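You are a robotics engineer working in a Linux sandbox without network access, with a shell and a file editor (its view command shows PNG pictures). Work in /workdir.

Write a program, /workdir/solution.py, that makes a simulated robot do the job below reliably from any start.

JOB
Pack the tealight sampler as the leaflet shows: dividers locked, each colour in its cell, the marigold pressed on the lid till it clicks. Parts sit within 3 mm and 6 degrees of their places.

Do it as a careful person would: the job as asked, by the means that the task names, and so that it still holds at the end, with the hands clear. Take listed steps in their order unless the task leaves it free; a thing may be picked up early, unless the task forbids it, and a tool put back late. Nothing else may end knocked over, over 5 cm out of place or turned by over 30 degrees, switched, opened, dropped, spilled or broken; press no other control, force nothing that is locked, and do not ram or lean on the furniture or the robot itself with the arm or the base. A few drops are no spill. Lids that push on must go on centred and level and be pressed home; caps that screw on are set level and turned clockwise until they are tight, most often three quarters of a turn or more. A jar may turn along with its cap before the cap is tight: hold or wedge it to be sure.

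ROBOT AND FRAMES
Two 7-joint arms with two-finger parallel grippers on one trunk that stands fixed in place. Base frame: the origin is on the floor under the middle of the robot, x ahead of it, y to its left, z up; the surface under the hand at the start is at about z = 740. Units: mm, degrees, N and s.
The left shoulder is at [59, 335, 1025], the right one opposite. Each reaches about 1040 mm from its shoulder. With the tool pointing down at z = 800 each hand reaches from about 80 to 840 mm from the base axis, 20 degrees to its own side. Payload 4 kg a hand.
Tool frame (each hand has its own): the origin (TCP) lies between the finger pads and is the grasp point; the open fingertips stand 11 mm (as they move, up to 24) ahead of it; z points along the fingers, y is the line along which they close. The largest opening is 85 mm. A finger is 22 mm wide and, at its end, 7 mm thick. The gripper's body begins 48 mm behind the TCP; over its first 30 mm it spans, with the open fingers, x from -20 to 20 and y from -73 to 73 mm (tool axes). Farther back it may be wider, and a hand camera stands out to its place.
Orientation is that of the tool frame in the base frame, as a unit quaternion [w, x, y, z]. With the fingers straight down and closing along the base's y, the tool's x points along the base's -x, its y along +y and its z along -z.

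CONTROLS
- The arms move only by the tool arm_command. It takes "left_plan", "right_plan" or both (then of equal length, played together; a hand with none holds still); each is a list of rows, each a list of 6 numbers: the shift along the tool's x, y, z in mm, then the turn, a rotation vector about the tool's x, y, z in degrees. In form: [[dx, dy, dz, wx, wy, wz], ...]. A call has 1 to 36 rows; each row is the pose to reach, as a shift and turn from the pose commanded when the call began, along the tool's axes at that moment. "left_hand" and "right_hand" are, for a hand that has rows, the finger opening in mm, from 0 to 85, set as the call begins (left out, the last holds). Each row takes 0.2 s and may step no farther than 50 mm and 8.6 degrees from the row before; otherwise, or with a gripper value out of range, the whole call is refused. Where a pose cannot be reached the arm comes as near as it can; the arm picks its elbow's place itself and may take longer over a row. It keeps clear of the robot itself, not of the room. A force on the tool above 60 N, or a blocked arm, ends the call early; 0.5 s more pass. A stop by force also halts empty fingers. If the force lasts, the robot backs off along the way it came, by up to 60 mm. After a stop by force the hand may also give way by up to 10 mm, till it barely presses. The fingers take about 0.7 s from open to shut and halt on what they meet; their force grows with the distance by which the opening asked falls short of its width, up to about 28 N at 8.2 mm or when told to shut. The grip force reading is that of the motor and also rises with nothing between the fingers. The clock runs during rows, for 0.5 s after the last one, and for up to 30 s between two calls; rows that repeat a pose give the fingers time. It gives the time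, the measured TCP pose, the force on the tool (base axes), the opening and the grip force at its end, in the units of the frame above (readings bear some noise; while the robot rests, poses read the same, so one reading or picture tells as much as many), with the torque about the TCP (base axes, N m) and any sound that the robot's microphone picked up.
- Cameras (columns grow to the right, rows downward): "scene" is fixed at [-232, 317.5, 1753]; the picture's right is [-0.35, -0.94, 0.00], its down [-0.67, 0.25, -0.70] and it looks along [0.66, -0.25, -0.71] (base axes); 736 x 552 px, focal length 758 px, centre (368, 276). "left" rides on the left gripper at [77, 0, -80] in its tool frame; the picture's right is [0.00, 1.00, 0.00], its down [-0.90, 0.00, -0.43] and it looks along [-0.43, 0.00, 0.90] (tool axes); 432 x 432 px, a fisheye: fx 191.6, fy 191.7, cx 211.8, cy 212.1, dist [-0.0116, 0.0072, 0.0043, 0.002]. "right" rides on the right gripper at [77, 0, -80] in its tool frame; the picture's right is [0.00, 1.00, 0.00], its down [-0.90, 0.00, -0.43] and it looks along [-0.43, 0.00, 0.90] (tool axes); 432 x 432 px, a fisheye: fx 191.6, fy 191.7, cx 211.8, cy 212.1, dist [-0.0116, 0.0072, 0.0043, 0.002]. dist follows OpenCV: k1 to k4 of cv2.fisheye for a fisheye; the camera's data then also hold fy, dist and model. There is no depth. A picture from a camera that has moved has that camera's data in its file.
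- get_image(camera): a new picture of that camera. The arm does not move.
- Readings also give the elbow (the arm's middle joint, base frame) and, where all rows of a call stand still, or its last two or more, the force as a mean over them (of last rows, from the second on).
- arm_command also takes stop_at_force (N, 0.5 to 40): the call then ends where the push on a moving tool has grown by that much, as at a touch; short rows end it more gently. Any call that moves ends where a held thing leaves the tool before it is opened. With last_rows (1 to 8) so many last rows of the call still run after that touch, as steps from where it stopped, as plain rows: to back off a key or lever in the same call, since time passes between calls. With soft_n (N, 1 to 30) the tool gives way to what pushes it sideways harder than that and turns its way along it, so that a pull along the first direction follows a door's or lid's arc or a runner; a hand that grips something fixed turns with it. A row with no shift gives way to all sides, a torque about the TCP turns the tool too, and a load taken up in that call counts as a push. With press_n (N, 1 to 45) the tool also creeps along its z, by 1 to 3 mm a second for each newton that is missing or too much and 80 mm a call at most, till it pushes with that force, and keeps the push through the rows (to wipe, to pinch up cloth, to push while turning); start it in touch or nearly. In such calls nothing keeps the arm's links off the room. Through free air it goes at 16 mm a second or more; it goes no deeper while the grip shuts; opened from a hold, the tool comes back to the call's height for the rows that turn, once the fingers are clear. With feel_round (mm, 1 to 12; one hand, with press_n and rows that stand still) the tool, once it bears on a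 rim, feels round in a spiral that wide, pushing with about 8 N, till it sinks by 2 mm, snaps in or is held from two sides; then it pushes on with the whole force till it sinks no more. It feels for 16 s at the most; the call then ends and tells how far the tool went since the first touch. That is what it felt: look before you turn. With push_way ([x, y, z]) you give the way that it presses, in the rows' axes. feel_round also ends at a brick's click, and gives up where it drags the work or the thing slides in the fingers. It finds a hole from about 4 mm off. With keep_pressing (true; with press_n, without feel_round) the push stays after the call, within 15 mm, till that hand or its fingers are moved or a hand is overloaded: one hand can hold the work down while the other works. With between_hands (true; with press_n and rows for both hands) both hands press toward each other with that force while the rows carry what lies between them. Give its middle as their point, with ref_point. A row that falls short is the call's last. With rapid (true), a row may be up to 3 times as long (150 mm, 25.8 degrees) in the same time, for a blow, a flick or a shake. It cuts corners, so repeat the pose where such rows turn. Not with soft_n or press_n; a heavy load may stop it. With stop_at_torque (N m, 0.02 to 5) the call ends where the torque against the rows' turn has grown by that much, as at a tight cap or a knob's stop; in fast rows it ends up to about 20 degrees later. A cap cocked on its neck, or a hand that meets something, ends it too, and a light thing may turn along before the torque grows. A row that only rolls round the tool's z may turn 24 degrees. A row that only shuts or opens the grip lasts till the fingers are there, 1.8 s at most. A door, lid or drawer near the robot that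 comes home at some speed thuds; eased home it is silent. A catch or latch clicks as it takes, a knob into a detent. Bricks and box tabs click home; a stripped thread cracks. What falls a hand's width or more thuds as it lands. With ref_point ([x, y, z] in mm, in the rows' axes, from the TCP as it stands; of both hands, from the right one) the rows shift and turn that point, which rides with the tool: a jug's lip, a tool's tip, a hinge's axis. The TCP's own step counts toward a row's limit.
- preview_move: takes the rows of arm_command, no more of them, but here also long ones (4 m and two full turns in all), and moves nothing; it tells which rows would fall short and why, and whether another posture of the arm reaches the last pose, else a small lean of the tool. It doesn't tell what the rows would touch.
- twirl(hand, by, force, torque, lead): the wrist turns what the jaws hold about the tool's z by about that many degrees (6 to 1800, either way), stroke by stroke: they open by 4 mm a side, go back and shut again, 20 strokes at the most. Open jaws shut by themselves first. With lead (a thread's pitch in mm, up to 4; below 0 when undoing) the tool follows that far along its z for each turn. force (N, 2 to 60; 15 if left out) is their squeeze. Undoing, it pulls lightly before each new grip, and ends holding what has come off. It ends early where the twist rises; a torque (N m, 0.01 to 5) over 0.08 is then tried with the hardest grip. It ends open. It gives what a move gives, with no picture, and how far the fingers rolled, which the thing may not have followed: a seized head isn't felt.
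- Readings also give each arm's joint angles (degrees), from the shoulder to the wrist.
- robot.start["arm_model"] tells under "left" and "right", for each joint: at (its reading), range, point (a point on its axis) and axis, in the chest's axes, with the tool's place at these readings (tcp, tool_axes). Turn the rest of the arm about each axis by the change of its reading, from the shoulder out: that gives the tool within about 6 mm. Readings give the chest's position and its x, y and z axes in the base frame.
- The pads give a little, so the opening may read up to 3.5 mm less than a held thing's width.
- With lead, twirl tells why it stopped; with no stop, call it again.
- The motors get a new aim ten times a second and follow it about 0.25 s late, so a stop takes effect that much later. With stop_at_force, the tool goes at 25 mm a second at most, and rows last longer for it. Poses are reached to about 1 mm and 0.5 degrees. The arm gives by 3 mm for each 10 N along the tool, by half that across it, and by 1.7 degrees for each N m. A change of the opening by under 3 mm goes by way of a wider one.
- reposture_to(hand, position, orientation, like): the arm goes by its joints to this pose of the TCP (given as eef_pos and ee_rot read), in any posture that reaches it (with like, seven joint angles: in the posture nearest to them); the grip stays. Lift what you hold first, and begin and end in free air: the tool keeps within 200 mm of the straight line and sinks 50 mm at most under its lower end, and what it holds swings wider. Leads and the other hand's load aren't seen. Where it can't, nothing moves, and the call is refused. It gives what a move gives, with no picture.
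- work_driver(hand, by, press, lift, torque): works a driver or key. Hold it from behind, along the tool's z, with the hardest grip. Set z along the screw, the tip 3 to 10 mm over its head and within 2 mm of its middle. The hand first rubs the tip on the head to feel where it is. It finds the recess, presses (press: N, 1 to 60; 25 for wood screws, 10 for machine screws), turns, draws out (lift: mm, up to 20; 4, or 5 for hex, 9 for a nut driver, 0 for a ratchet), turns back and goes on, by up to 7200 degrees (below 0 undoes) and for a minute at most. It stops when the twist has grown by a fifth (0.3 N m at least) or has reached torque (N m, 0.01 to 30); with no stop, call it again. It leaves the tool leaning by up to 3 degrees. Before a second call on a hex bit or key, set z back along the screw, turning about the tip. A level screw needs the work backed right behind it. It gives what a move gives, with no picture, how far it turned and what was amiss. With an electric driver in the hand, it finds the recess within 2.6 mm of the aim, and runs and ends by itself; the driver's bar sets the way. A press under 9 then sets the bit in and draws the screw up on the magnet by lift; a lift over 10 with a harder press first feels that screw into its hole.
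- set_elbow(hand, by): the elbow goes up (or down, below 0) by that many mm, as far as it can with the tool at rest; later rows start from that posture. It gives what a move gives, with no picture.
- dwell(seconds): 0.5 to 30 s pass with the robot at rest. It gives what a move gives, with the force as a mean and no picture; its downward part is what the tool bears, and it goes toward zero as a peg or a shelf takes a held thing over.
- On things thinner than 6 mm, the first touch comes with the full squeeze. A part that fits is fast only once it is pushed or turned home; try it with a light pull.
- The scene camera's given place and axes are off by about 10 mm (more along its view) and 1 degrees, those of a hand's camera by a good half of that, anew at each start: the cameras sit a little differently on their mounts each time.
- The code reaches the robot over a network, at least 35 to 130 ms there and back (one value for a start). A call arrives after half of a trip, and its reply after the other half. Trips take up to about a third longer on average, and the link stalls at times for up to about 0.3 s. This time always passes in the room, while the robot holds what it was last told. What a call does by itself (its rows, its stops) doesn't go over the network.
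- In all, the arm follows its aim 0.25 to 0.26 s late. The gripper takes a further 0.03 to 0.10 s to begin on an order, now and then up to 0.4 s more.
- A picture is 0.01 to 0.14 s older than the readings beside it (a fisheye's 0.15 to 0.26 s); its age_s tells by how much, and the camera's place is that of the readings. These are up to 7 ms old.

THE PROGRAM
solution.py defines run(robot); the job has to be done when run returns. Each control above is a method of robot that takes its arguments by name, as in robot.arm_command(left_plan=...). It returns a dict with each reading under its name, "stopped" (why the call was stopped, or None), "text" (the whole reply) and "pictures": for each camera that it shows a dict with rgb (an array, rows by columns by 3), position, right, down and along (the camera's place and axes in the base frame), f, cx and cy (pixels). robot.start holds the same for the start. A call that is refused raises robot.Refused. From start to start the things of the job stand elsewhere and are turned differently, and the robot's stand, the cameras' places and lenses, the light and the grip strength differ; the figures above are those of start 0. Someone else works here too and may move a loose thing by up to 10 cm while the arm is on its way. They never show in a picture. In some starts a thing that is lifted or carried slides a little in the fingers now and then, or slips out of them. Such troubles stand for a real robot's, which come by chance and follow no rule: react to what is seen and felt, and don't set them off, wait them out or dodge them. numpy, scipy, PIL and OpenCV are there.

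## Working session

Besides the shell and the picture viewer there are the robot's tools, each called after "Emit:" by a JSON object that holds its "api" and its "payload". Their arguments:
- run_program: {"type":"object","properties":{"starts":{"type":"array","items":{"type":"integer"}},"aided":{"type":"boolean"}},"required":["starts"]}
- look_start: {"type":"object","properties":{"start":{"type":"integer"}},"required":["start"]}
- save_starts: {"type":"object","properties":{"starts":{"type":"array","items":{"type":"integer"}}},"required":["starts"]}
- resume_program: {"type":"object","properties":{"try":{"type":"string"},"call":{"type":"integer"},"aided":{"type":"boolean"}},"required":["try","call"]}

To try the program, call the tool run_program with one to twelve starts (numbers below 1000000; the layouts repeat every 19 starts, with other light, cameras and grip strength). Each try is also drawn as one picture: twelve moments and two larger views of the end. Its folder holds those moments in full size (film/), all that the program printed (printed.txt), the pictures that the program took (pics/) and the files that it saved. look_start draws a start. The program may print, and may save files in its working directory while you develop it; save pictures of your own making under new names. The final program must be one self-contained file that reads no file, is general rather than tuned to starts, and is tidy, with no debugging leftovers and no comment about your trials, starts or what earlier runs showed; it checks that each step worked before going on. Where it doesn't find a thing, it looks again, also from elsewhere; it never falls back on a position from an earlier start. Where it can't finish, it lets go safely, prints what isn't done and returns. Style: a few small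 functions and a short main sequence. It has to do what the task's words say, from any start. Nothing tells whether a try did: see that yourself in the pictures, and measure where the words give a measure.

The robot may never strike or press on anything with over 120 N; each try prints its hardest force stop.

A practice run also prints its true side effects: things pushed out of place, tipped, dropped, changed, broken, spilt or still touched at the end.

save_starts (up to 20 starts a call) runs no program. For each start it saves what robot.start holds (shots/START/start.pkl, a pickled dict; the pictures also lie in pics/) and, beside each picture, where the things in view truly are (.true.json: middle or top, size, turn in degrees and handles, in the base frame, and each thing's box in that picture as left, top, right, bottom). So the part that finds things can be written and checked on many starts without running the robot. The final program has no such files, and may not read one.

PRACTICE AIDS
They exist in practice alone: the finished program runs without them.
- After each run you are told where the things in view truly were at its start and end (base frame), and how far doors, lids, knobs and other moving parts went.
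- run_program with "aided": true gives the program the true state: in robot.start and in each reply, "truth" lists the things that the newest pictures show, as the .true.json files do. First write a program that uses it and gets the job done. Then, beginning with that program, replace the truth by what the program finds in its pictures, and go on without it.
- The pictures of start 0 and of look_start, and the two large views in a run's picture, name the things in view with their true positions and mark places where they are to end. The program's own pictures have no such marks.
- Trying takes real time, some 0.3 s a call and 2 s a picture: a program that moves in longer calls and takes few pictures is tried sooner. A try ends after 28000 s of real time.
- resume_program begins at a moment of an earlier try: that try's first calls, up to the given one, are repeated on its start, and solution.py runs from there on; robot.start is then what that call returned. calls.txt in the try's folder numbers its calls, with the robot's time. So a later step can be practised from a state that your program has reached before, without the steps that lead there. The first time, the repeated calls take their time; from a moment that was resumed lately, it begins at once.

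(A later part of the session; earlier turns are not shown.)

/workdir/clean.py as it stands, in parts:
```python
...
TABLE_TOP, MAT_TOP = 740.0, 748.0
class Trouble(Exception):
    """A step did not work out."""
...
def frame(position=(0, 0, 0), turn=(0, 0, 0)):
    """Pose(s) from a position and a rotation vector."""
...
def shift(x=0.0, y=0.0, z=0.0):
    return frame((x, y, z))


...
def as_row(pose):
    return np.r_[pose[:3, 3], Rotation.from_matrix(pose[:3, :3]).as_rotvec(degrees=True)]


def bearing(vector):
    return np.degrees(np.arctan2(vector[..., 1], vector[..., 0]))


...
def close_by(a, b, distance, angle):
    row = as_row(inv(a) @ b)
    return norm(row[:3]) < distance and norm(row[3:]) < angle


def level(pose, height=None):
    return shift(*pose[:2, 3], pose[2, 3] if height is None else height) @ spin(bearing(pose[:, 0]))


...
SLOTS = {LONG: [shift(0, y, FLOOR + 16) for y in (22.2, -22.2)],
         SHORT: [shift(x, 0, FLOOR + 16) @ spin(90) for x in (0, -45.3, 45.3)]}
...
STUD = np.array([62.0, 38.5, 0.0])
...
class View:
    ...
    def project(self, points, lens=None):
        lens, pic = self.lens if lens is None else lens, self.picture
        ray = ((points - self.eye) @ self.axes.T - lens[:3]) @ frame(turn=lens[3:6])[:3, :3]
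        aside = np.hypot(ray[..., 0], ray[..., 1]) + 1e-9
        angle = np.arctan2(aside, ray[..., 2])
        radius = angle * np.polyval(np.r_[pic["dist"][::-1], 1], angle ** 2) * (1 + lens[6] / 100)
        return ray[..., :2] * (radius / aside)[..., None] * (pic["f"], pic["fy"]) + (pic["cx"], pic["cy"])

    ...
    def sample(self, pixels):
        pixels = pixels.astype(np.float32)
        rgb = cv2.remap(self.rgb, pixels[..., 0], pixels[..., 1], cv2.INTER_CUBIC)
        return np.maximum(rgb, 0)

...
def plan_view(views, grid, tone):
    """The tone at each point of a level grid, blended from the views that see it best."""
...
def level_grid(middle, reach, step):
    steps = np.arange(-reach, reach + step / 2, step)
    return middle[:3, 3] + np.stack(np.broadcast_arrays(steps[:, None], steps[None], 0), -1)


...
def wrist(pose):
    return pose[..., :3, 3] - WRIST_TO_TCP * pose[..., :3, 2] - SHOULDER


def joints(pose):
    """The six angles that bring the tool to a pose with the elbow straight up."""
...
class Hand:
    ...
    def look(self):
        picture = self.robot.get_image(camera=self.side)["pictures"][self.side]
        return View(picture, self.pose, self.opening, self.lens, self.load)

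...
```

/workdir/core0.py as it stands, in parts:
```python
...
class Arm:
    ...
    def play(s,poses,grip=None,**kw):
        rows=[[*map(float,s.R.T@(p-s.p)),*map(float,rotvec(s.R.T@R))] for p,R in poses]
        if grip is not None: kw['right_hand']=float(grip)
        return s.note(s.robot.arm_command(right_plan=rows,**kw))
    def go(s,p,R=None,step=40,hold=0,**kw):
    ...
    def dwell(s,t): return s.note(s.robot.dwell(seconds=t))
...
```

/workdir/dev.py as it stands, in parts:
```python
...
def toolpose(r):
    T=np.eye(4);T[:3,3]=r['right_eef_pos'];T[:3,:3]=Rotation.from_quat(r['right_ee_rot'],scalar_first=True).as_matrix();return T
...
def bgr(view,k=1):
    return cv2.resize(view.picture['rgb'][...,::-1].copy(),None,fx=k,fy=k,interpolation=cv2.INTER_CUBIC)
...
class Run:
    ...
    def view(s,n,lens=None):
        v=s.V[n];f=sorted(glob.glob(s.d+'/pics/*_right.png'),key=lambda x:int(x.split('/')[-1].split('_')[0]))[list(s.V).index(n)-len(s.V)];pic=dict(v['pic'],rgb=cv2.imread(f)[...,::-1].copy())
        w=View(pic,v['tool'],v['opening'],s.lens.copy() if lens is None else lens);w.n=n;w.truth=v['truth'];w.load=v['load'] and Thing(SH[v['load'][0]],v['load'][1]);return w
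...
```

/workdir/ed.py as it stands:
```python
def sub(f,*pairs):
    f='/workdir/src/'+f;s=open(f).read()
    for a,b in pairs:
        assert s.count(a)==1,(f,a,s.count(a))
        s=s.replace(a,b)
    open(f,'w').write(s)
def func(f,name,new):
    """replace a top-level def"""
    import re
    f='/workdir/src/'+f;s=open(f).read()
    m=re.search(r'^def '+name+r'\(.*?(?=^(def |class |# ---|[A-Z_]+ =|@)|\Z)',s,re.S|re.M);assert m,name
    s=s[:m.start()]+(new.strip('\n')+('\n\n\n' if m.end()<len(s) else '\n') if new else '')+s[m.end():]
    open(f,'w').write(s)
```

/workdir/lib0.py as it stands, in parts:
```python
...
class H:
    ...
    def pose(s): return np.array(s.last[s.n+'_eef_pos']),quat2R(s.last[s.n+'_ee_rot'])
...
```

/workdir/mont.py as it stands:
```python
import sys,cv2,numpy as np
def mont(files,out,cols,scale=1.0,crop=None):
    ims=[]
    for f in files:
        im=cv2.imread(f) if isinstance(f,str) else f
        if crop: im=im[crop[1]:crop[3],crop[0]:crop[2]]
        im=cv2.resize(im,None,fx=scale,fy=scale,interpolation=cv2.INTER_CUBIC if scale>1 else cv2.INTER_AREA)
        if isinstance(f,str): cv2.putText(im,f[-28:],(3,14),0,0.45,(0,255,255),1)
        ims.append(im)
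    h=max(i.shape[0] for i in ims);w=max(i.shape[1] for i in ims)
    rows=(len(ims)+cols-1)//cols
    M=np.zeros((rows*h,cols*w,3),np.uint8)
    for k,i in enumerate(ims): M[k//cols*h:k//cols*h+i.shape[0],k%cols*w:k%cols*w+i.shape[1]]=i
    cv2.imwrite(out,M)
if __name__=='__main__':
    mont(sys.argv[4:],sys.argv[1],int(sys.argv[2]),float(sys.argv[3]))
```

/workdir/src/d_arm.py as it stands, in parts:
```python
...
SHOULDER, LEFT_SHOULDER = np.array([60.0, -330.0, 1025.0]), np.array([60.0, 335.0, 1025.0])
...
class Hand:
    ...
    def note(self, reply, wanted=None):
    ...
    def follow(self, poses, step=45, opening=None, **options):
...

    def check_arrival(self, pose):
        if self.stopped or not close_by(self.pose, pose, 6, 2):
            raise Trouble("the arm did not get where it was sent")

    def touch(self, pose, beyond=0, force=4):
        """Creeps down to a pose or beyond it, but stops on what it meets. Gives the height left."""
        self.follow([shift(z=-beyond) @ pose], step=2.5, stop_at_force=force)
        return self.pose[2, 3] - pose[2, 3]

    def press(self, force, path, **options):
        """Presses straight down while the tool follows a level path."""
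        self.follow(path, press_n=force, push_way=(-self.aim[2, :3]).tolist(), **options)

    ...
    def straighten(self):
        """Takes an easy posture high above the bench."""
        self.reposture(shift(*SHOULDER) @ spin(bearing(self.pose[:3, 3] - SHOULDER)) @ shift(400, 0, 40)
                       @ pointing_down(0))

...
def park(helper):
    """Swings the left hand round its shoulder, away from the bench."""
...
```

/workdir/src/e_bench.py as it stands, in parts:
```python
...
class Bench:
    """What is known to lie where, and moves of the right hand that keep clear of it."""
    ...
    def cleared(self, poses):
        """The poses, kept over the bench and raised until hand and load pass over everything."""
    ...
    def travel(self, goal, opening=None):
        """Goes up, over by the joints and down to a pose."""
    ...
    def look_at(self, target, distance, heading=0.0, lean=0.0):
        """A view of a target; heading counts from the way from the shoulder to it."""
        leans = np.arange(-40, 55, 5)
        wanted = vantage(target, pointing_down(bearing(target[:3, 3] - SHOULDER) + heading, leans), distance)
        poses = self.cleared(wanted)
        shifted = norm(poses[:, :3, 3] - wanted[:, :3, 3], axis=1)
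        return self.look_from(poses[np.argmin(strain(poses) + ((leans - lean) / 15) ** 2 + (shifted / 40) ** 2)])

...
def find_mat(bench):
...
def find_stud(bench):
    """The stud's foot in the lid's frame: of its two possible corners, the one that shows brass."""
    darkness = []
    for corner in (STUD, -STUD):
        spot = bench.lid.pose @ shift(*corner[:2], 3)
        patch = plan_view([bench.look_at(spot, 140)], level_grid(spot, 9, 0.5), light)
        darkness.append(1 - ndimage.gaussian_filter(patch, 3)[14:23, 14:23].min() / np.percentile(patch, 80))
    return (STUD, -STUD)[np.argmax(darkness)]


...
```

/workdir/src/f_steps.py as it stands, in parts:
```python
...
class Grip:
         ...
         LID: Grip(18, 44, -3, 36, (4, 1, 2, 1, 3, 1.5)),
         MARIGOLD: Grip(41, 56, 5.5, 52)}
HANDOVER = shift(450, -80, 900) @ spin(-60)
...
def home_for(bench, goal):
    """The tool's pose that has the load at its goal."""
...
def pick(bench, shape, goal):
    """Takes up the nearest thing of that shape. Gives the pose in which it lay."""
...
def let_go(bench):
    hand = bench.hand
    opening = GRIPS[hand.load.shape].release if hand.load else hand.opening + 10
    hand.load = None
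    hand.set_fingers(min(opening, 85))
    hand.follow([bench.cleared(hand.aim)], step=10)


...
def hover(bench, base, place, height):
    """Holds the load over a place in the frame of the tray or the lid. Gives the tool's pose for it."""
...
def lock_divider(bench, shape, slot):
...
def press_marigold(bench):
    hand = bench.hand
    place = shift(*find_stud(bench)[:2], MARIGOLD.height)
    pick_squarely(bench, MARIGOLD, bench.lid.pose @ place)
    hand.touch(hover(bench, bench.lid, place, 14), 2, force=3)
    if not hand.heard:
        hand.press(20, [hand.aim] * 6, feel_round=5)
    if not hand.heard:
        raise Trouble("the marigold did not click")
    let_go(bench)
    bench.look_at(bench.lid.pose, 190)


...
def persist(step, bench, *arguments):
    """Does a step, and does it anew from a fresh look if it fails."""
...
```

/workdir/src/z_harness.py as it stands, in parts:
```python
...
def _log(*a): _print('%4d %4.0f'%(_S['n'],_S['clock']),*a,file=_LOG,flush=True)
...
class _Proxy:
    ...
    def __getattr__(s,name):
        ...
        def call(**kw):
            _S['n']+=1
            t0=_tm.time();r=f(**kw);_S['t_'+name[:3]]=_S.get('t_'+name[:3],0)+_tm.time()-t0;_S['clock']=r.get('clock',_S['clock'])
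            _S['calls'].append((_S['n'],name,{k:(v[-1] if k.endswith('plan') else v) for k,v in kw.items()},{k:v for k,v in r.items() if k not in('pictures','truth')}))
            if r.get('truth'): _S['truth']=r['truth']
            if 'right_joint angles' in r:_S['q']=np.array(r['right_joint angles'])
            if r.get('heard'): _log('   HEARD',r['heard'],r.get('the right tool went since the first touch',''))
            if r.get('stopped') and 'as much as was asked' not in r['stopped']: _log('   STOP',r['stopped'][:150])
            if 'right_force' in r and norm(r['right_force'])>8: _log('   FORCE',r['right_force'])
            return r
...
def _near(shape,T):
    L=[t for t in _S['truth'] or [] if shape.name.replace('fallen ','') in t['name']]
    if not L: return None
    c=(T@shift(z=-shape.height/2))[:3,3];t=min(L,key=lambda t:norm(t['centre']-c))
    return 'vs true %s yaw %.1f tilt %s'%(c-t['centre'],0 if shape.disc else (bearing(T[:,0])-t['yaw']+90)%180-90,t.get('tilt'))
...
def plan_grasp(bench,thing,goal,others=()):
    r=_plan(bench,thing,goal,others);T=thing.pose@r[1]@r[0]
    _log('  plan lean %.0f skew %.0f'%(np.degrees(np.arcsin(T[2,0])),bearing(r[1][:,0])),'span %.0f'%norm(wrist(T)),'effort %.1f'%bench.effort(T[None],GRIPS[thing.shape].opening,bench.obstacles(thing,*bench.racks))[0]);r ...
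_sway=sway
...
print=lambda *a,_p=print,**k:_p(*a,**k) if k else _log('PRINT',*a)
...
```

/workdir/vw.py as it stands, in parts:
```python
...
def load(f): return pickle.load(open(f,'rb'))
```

```bash
cd /workdir && cat > t12.py <<'E'
from dev import *
ims=[]
for n in (0,7,9,10,11,13,16,17):
    R=Run(f'025_start{n}')
    fs=[f for f in R.fits if f['shape']=='lid' and len(f['views'])==2 and f['out'][2,3]>767]
    seen=set()
    for f in fs:
        k=f['views'][-1]
        if k in seen: continue
        seen.add(k);lid=level(f['out'],770.2)
        ks=[j for j in R.V if j>k]
        if len(seen)>1: continue
        out=[]
        for j,corner in zip(ks[:2],(STUD,-STUD)):
            v=R.view(j);spot=lid@shift(*corner[:2],3)
            patch=plan_view([v],level_grid(spot,9,0.5),light)
            d=1-ndimage.gaussian_filter(patch,3)[14:23,14:23].min()/np.percentile(patch,80)
            g=level_grid(spot,20,0.25);im=v.sample(v.project(g)).clip(0,255).astype(np.uint8)[...,::-1].copy()
            cv2.putText(im,f'{n} {d:.2f}',(2,14),0,.5,(255,0,0),1);cv2.circle(im,(80,80),18,(255,0,0),1);ims.append(im)
mont(ims,'m.png',8)
for n in (8,7):
  R=Run(f'025_start{n}')
  for c,name,kw,r in R.D['calls']:
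    if (n==8 and 38<c<46 or n==7 and 74<c<78) and name!='get_image':
        T=toolpose(r);print(c,name[:4],np.round(r['right_joint angles']).astype(int),T[:3,3].round(),'span %.0f'%norm(wrist(T)),r['right_force'],np.round(kw.get('right_plan',[0]),1),r['text'][:300].replace('\n','|') if c in(44,77) else '')
E
python3 t12.py; grep -a -A22 "STEP close_lid" runs/025_start8/log.txt | cut -c1-150
```

```text
40 arm_ [  9  71   9  37 -13  34   1] [ 942. -231.  816.] span 698 [-0.4, 0.1, 0.0] [-1.8  0.4 -0.2 -0.2 -0.   0.1] 
41 arm_ [  9  73   9  38 -13  32   2] [ 940. -232.  791.] span 696 [0.0, -0.6, 0.5] [-14.7   1.2  18.7  -0.   -0.   -0. ] 
42 arm_ [  9  73   9  38 -13  32   2] [ 940. -231.  792.] span 696 [0.5, 0.1, 0.8] [ 0. -0.  0.  0.  0. -0.] 
43 arm_ [  9  72   9  38 -13  33   1] [ 941. -232.  809.] span 697 [-0.1, 0.3, -1.0] [ 11.   -0.9 -14.2   0.   -0.   -0. ] 
44 arm_ [  4  81 -10  17 -17  50  44] [ 938. -129.  816.] span 727 [0.5, -1.6, 2.6] [  -6.  -102.8    5.9   21.2    1.2  -30.8] clock: 106.2|left_eef_pos: [175.4, 655.2, 1076.3]|left_ee_rot: [0.002, -0.516, 0.856, 0.0]|left_force: [0.4, 0.2, 0.3]|left_ft_torque: [0.01, 0.01, -0.03]|left_finger_gap: 85.0|left_grip_force: 0.1|left_joint angles: [-2.8, 11.3, 81.9, 97.6, -11.5, 80.8, -155.9]|left_elbow: [148.2, 346.5, 1437.0]|ri
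45 arm_ [  4  82 -10  18 -17  49  44] [ 932. -128.  798.] span 726 [-0.3, 0.0, -0.5] [-8.  -2.9  5.8  0.5 -0.4  0.1] 
75 arm_ [  6  72  16  52   6   4 -24] [ 972. -367.  812.] span 664 [-0.1, 0.5, -0.3] [189.8 407.1  21.1 -16.4  53.3  31.3] 
77 arm_ [ -6  87 -13  18   8  19   6] [1036. -386.  789.] span 725 [-0.2, -0.3, 2.4] [ 9.2  4.3 70.9  8.2  0.1 -5.7] clock: 179.4|left_eef_pos: [177.6, 656.1, 1074.0]|left_ee_rot: [0.001, -0.537, 0.843, 0.002]|left_force: [0.5, 0.3, 0.0]|left_ft_torque: [0.01, -0.05, 0.01]|left_finger_gap: 85.3|left_grip_force: 0.0|left_joint angles: [-13.1, 7.1, 65.3, 97.6, -6.6, 79.3, -165.6]|left_elbow: [114.1, 350.9, 1443.4]|r
  35   86 STEP close_lid
  35   86 PICK lid
  35   86   plan lean 35 skew 0 span 710 effort 0.4
  37   90   search ribbon 0.33(948,-230)
  37   90   fit <genexpr> lid q0.86 [ 949 -229  763    3    4] d [ 0.7  0.1 -0.2  3.2  2.2 -0.3]  
  37   90   fit <genexpr> lid q0.86 [ 949 -229  763    3    4] d [12.6  0.2 -0.2  3.2  2.1 -0.3]  
  37   90   fit <genexpr> lid q0.86 [ 949 -229  763    3    4] d [-11.3   0.1  -0.2   3.2   2.2  -0.3]  
  37   90   plan lean 38 skew 0 span 696 effort 0.0
  39   95   fit <genexpr> lid q0.79 [ 949 -230  763    3    4] d [ 0.2 -0.1  0.2 -0.2  0.1 -0.1]  
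  39   95   fit <genexpr> lid q0.79 [ 949 -230  763    3    4] d [12.2 -0.1  0.2 -0.2  0.  -0.1]  
  39   95   fit <genexpr> lid q0.79 [ 949 -230  763    3    4] d [-11.8  -0.1   0.3  -0.2   0.1  -0.1]  
  39   95   plan lean 38 skew 0 span 697 effort 0.1
  41  100   touch 3 left -1.3  err [-1.7  0.3  0.2  0.2  0.  -0.1] gap 43.9 q [  9  38 -13  32   2]
  44  106 TROUBLE the arm did not get where it was sent [  4  81 -10  17 -17  50  44]
  44  106 PRINT Trouble: the arm did not get where it was sent
  45  109 TROUBLE the arm did not get where it was sent [  4  82 -10  18 -17  49  44]
  45  109 PRINT Trouble: the arm did not get where it was sent
  47  114   touch 3 left -0.1 stopped err [ 0.1  0.2  0.1 -0.   0.1  0. ] gap 15.8 q [-11  18 -17  48  45]
  57  130   search ribbon 0.24(940,-124)
  59  136   fit measure_tray tray q1.00 [690  92 769  -6   0] d [0.1 0.  0.1] vs true [0.  0.3 1.1] yaw -0.2 tilt 0 
  59  136   search rose tealight 0.48(473,-26) 0.43(378,284) 0.42(449,372) 0.42(459,253) 0.04(803,243) 0.03(408,107)
  59  136   search lavender tealight 0.49(337,229) 0.47(463,73) 0.43(510,219) 0.41(395,103) 0.00(799,246) 0.00(779,270)
  59  136   search mint tealight 0.42(657,222) 0.42(521,110) 0.41(599,335) 0.40(585,246) 0.00(524,-107) 0.00(521,331)/workdir/t12.py:17: RuntimeWarning: invalid value encountered in scalar divide
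  d=1-ndimage.gaussian_filter(patch,3)[14:23,14:23].min()/np.percentile(patch,80)
```

View /workdir/m.png

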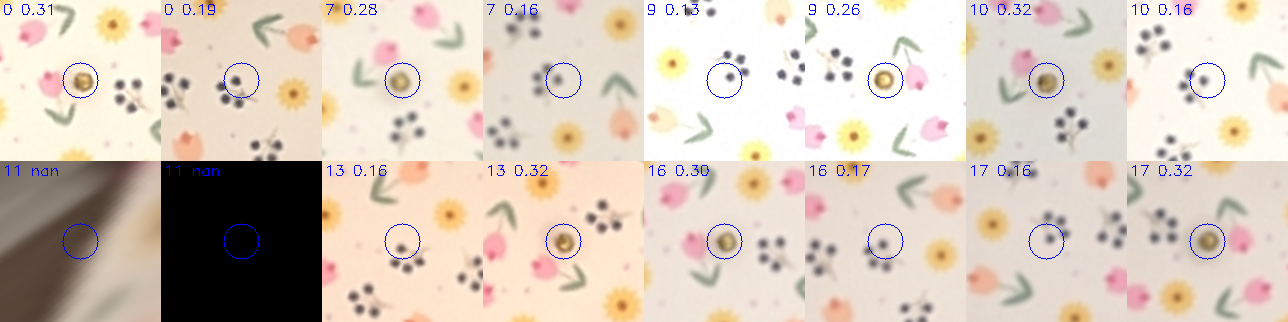

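```bash
cd /workdir && cat > t12.py <<'E'
from dev import *
ims=[]
for n,cs in ((0,(67,73,101,107)),(13,(55,62,91,97))):
    R=Run(f'025_start{n}')
    for c in cs: ims.append(bgr(R.view(c),2)[230:700,200:660])
mont(ims,'m.png',4,0.8)
R=Run('025_start0')
for c,name,kw,r in R.D['calls']:
    if c in (74,75,76,77,108,109):
        T=toolpose(r);print(c,T[:3,3].round(1),r['right_force'],r['right_ft_torque'],r['right_finger_gap'],{k:v for k,v in r.items() if not k.startswith(('left','right','chest','text'))})
for n in (9,10,11,16,17):
    print(os.popen(f"grep -a -B1 -A2 HEARD runs/025_start{n}/log.txt|cut -c1-140").read())
E
python3 t12.py
```

```text
74 [640.1 -51.5 807.1] [0.1, -0.4, 0.7] [-0.02, 0.0, -0.01] 41.1 {'stopped': None, 'clock': 170.1}
75 [639.1 -50.9 793.9] [-0.4, 0.0, 1.6] [0.04, -0.03, 0.0] 41.1 {'stopped': "stopped in row 7 (right hand): the force on the tool changed by as much as was asked; the commanded pose now lies on the row's line, as far along as the tool got", 'clock': 172.4, 'stopped in row 7 (right hand)': "the force on the tool changed by as much as was asked; the commanded pose now lies on the row's line, as far along as the tool got"}
76 [637.  -44.  793.7] [-3.7, -3.0, 9.1] [-0.03, 0.05, -0.03] 41.1 {'stopped': None, 'clock': 189.6, 'the right tool went since the first touch': [-2.2, 7.2, -0.2]}
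77 [472.2  55.  781. ] [-1.2, -0.6, -0.5] [0.04, 0.02, 0.01] 41.1 {'stopped': None, 'clock': 193.7}
108 [636.6 -46.1 807.6] [0.0, 0.3, 0.2] [0.04, -0.01, -0.04] 40.8 {'stopped': None, 'clock': 251.2}
109 [636.2 -46.  794.7] [-0.9, -0.2, 0.9] [-0.11, -0.06, 0.0] 40.8 {'stopped': "stopped in row 7 (right hand): the force on the tool changed by as much as was asked; the commanded pose now lies on the row's line, as far along as the tool got", 'clock': 253.4, 'heard': 'snap', 'stopped in row 7 (right hand)': "the force on the tool changed by as much as was asked; the commanded pose now lies on the row's line, as far along as the tool got"}
  71  161   fit still_there lid q0.91 [710 -67 770 135   0] d [0.4 0.6 0. ]  
  73  164    HEARD snap 
  73  164   touch 3 left 1.6 stopped err [ 1.   0.6 -1.3 -0.2 -0.1  0.1] gap 40.5 q [ 18  65   0  30 -32]
  77  169 PRINT Done.

  58  139   fit still_there lid q0.88 [504   1 770  90   0] d [ 0.1 -0.  -0. ]  
  60  142    HEARD snap 
  60  142   touch 3 left 2.3 stopped err [ 0.3 -0.6 -2.3 -0.2 -0.1 -0.1] gap 39.4 q [ 13  79 -12  53 -25]
  64  147 PRINT Done.

  74  159   fit still_there lid q0.94 [734 -51 770 153   0] d [-0.2 -0.   0.1]  
  76  162    HEARD snap 
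  76  162   touch 3 left 2.2 stopped err [ 1.3  0.6 -1.8 -0.3  0.  -0. ] gap 40.8 q [ 24  42 -10  50 -30]
  81  169 PRINT Done.

  72  162   fit still_there lid q0.91 [733 -42 770 138   0] d [-0.5  0.1 -0. ]  
  74  165    HEARD snap 
  74  165   touch 3 left 0.7  err [ 0.1  0.1 -0.8 -0.2  0.1 -0.2] gap 40.9 q [ 32  83  -5  26 -47]
  79  173 PRINT Done.

  98  207   fit still_there lid q0.88 [709 -94 770 135   0] d [ 0.8 -0.4  0.1]  
 100  211    HEARD snap 
 100  211   touch 3 left 0.6 stopped err [ 0.  -0.3 -0.6  0.4 -0.2 -0. ] gap 40.8 q [  3  43   3  58 -26]
 104  216 PRINT Done.
```

View /workdir/m.png

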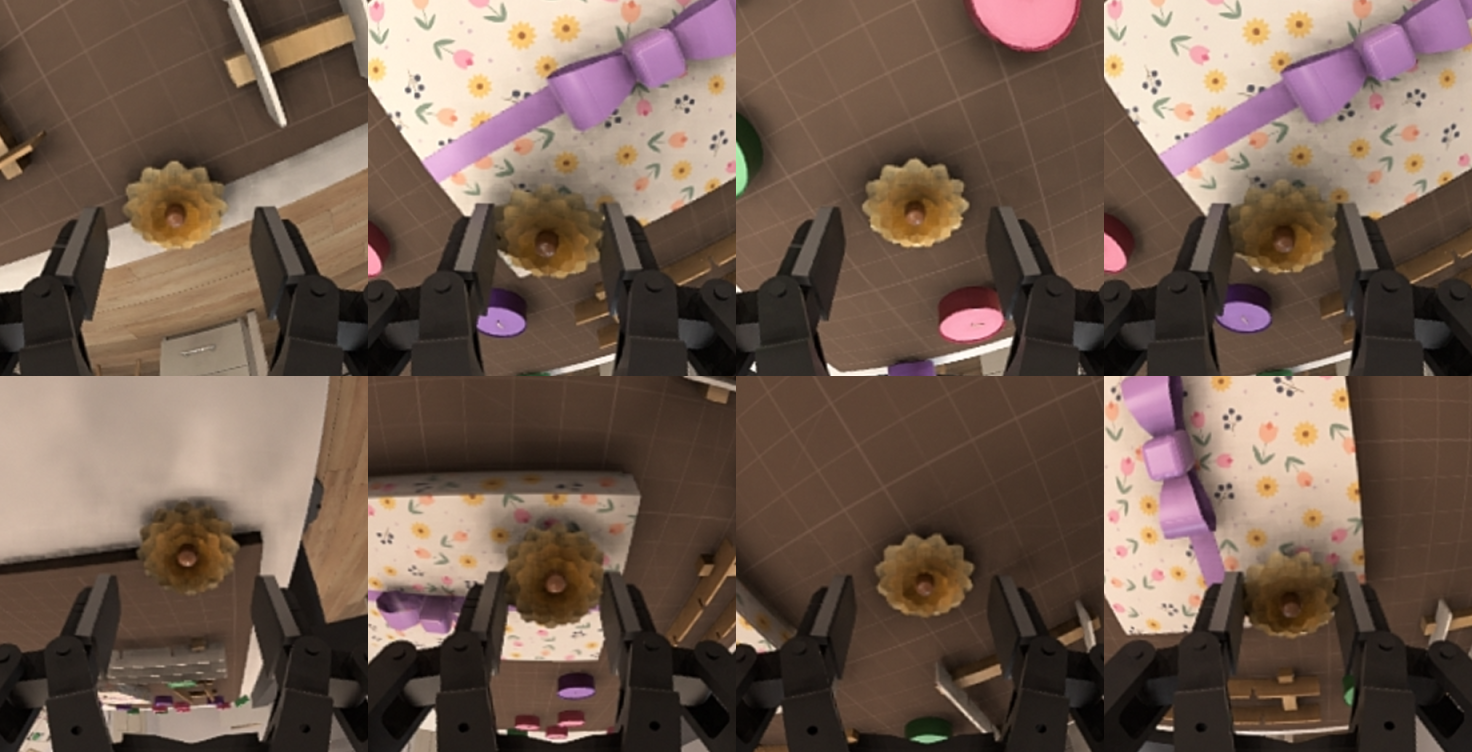

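```bash
cd /workdir && cat > t12.py <<'E'
from dev import *
for n,cs in ((8,(44,45,68,69,93)),(7,(77,99,122,187,188))):
  R=Run(f'025_start{n}');C={c[0]:c for c in R.D['calls']}
  for c in cs:
    _,name,kw,r=C[c];p=toolpose(C[c-1][3])
    if name=='get_image':continue
    want=p@frame(kw['right_plan'][:3],kw['right_plan'][3:]);T=toolpose(r)
    print(n,c,'want',want[:3,3].round(),'span %.0f'%norm(wrist(want)),joints(want).round(),'got',T[:3,3].round(),'%.0f'%norm(wrist(T)),as_row(inv(want)@T).round(1),r['right_force'],[k for k in r if not k.startswith(('left','right','chest','text','clock'))],r['text'].split('\n')[-1][:200])
# all calls: span vs q4
S=[]
for d in glob.glob('runs/02[45]_start*'):
  for c,name,kw,r in pickle.load(open(d+'/dev.pkl','rb'))['calls']:
    if name=='arm_command' and r['right_joint angles'][3]<26: S.append((r['right_joint angles'][3],norm(wrist(toolpose(r))),r['right_joint angles'][1],r['right_force'][2],int(d.split('start')[1])))
S=np.array(sorted(S));print(S[::max(1,len(S)//25)].round(1))
E
python3 t12.py
```

```text
8 44 want [ 935. -129.  806.] span 726 [  6.  81.  18.  28.  50. -47.] got [ 938. -129.  816.] 727 [ 8.4  2.7 -5.9 -0.6  0.4 -0.1] [0.5, -1.6, 2.6] ['stopped'] chest axes: [[1.0, 0.0, 0.0002], [0.0, 1.0, -0.0001], [-0.0002, 0.0001, 1.0]]
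8 45 want [ 935. -129.  806.] span 726 [  6.  81.  18.  28.  50. -47.] got [ 932. -128.  798.] 726 [-6.6 -2.6  5.   0.4 -0.5  0.3] [-0.3, 0.0, -0.5] ['stopped'] chest axes: [[1.0, 0.0, 0.0], [0.0, 1.0, 0.0], [0.0, 0.0, 1.0]]
8 68 want [ 934. -129.  807.] span 709 [  5.  77.  31.  39.  40. -59.] got [ 936. -129.  816.] 709 [ 7.9  1.5 -5.3 -0.2  0.5  0. ] [-0.1, -1.1, 2.4] ['stopped'] chest axes: [[1.0, 0.0, 0.0002], [0.0, 1.0, -0.0001], [-0.0002, 0.0001, 1.0]]
8 69 want [ 934. -130.  807.] span 709 [  5.  77.  31.  40.  40. -59.] got [ 932. -130.  797.] 708 [-7.7 -1.2  5.6  0.1 -0.5 -0. ] [0.3, 0.2, -0.2] ['stopped'] chest axes: [[1.0, 0.0, 0.0], [0.0, 1.0, 0.0], [0.0, 0.0, 1.0]]
8 93 want [ 934. -129.  806.] span 709 [  5.  77.  31.  39.  40. -59.] got [ 937. -130.  818.] 709 [ 9.9  3.3 -8.2 -0.2  0.7  0. ] [0.1, -0.6, 3.8] ['stopped'] chest axes: [[1.0, 0.0, 0.0002], [0.0, 1.0, -0.0001], [-0.0002, 0.0001, 1.0]]Traceback (most recent call last):
  File "/workdir/t12.py", line 5, in <module>
    _,name,kw,r=C[c];p=toolpose(C[c-1][3])
                       ~~~~~~~~^^^^^^^^^^^
  File "/workdir/dev.py", line 6, in toolpose
    T=np.eye(4);T[:3,3]=r['right_eef_pos'];T[:3,:3]=Rotation.from_quat(r['right_ee_rot'],scalar_first=True).as_matrix();return T
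                        ~^^^^^^^^^^^^^^^^^
KeyError: 'right_eef_pos'
```

```bash
cd /workdir && sed -i 's/p=toolpose(C\[c-1\]\[3\])/p=toolpose(C[c-1 if C[c-1][1]!="get_image" else c-2][3])/; s/((8,(44,45,68,69,93)),(7,(77,99,122,187,188)))/((7,(75,77,78,99,122,187,188)),)/' t12.py && python3 t12.py; ls runs/025_start7/film
```

```text
7 75 want [ 971. -368.  813.] span 662 [  1.  71.  52. -75.   9.  82.] got [ 972. -367.  812.] 664 [-0.5 -1.4  1.7 -0.1 -0.2 -0.2] [-0.1, 0.5, -0.3] ['stopped'] chest axes: [[1.0, 0.0, 0.0], [0.0, 1.0, 0.0], [0.0, 0.0, 1.0]]
7 77 want [1034. -382.  778.] span 726 [ -4.  87.  19.  10.  19. -12.] got [1036. -386.  789.] 725 [10.1  3.8 -4.4  0.2  0.7 -0.2] [-0.2, -0.3, 2.4] ['stopped'] chest axes: [[1.0, 0.0, 0.0001], [0.0, 1.0, -0.0001], [-0.0001, 0.0001, 1.0]]
7 78 want [1036. -386.  789.] span 725 [ -5.  87.  19.  12.  19. -14.] got [1033. -385.  778.] 725 [-10.3  -1.1   3.8  -0.1  -0.5   0.1] [-0.1, -0.1, -0.7] ['stopped'] chest axes: [[1.0, 0.0, 0.0], [0.0, 1.0, 0.0], [0.0, 0.0, 1.0]]
7 99 want [1034. -382.  779.] span 726 [ -4.  87.  19.  11.  19. -13.] got [1037. -380.  791.] 725 [11.2 -2.5 -4.1 -0.1  1.   0.3] [0.8, -0.4, 4.8] ['stopped'] chest axes: [[1.0, 0.0, 0.0002], [0.0, 1.0, -0.0001], [-0.0002, 0.0001, 1.0]]
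7 122 want [1033. -383.  779.] span 725 [ -4.  87.  20.  11.  19. -13.] got [1037. -383.  789.] 725 [10.5 -0.2 -3.3  0.3  0.9  0. ] [0.9, -0.9, 2.9] ['stopped'] chest axes: [[1.0, 0.0, 0.0002], [0.0, 1.0, -0.0001], [-0.0002, 0.0001, 1.0]]
7 188 want [1033. -383.  779.] span 724 [ -4.  87.  20.  11.  18. -13.] got [1034. -386.  783.] 725 [ 4.3  2.5 -1.1  0.1  0.4 -0.2] [-0.4, -0.7, 2.3] ['stopped'] chest axes: [[1.0, 0.0, 0.0], [0.0, 1.0, 0.0], [0.0, 0.0, 1.0]]
[[ 11.2 731.7  71.    0.1   0. ]
 [ 13.3 730.7  68.7   0.    7. ]
 [ 13.8 729.9  67.3   0.6  10. ]
 [ 14.5 729.   67.5  -0.6   7. ]
 [ 14.7 728.9  69.6   0.6   0. ]
 [ 15.1 728.   69.2  -0.4   0. ]
 [ 15.3 728.4  72.6  -0.5   8. ]
 [ 15.6 728.2  69.9  -0.2   0. ]
 [ 15.9 727.1  69.6   0.1   9. ]
 [ 16.1 728.4  65.8   0.   10. ]
 [ 16.4 727.9  70.8   1.1   0. ]
 [ 16.6 727.7  68.4   0.1   8. ]
 [ 16.8 727.5  70.6  -0.3  16. ]
 [ 16.9 727.7  72.1   0.4  11. ]
 [ 17.3 726.4  69.1   0.1  17. ]
 [ 17.5 726.6  70.4   0.5   0. ]
 [ 17.8 726.5  70.9  -0.5  17. ]
 [ 18.1 726.2  81.6  -0.5   8. ]
 [ 18.6 725.4  84.7   0.9  16. ]
 [ 19.2 724.6  88.1  -0.1   7. ]
 [ 20.3 724.6  84.4   0.4   7. ]
 [ 21.8 722.9  82.3  -0.2  17. ]
 [ 23.1 721.   78.    0.3   9. ]
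 [ 23.6 720.6  79.5  -0.5   9. ]
 [ 24.1 719.6  81.   -0.4   9. ]
 [ 24.8 717.8  77.8  -1.8  16. ]
 [ 25.6 716.9  77.1   1.1   0. ]]
00_0s.png
01_26s.png
02_52s.png
03_76s.png
04_97s.png
05_124s.png
06_153s.png
07_198s.png
08_237s.png
09_280s.png
10_353s.png
11_413s.png
```

```bash
cd /workdir && cat > e1.py <<'E'
from ed import *
sub('d_arm.py',
('''    def check_arrival(self, pose):
''','''    def check_arrival(self, pose):
        if not self.stopped and not close_by(self.pose, pose, 3, 1):
            self.note(self.robot.dwell(seconds=1), pose)
'''))
sub('e_bench.py',('level_grid(spot, 9, 0.5), light)','level_grid(spot, 9, 0.5), white)'))
sub('f_steps.py',('Grip(41, 56, 5.5, 52)','Grip(41, 56, 4.5, 52)'),
('''    hand.touch(hover(bench, bench.lid, place, 14), 2, force=3)
    if not hand.heard:
        hand.press(20, [hand.aim] * 6, feel_round=5)
''','''    if hand.touch(hover(bench, bench.lid, place, 14), 2, force=3) > 5:
        raise Trouble("the marigold does not come down on its stud")
    if not hand.heard:
        hand.press(15, [hand.aim] * 6)
    if not hand.heard:
        hand.press(20, [hand.aim] * 6, feel_round=4)
'''))
E
python3 e1.py; cat > x5.py <<'E'
def _run(robot):
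    bench = Bench(robot);hand=bench.hand
    rng=np.random.default_rng(int(abs(robot.start['right_eef_pos'][0]*1000+robot.start['right_eef_pos'][2]*10)))
    park(bench.helper);find_mat(bench);bench.hand.straighten()
    persist(survey, bench)
    todo=[(s,slot) for s,slots in SLOTS.items() for slot in slots]
    locked=rng.choice([0,0,1,2,2,3]);_S['calls'].append((0,'locked',{},dict(n=locked)))
    for i,(shape,slot) in enumerate(todo):
      try:
        if i<locked: lock_divider(bench,shape,slot);hand.lost=None;continue
        pick(bench,shape,bench.tray.pose@slot)
        a=bench.cleared(hand.aim);b=shift(z=27)@home_for(bench,bench.tray.pose@slot)
        f=rng.choice([0,0.15,0.3,0.5,0.7,0.85,1.0]);f+=rng.normal()*0.03
        row=as_row(inv(a)@b);at=lambda f:bench.cleared(a@frame(row[:3]*f,row[3:]*f))
        bench.travel(at(f));load=hand.load;hand.load=None;near=hand.pose@load.pose
        hand.follow([at(f+0.15),at(f+0.15)],step=20,opening=12)
        near=level(near, MAT_TOP + 10)
        heading = (bearing(near[:, 0]) - bearing(near[:3, 3] - SHOULDER) + 90) % 180 - 90
        views = [bench.look_at(near @ shift(y=y), 190, heading) for y in (0, -80, 80)]
        _S['calls'].append((0,'drop',{},dict(shape=shape.name,near=near,views=[v.n for v in views],tray=bench.tray.pose,lid=bench.lid.pose,loose=[(t.shape.name,t.pose) for t in bench.loose],racks=[t.pose for t in bench.racks],mat=bench.mat.pose)))
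        _log('NOTE drop',shape.name,'f %.2f'%f,_near(shape,near))
      except Trouble as e: hand.load=None;hand.lost=None;let_go(bench)
E
./build.sh x5.py
```

```text
1269 clean.py
```

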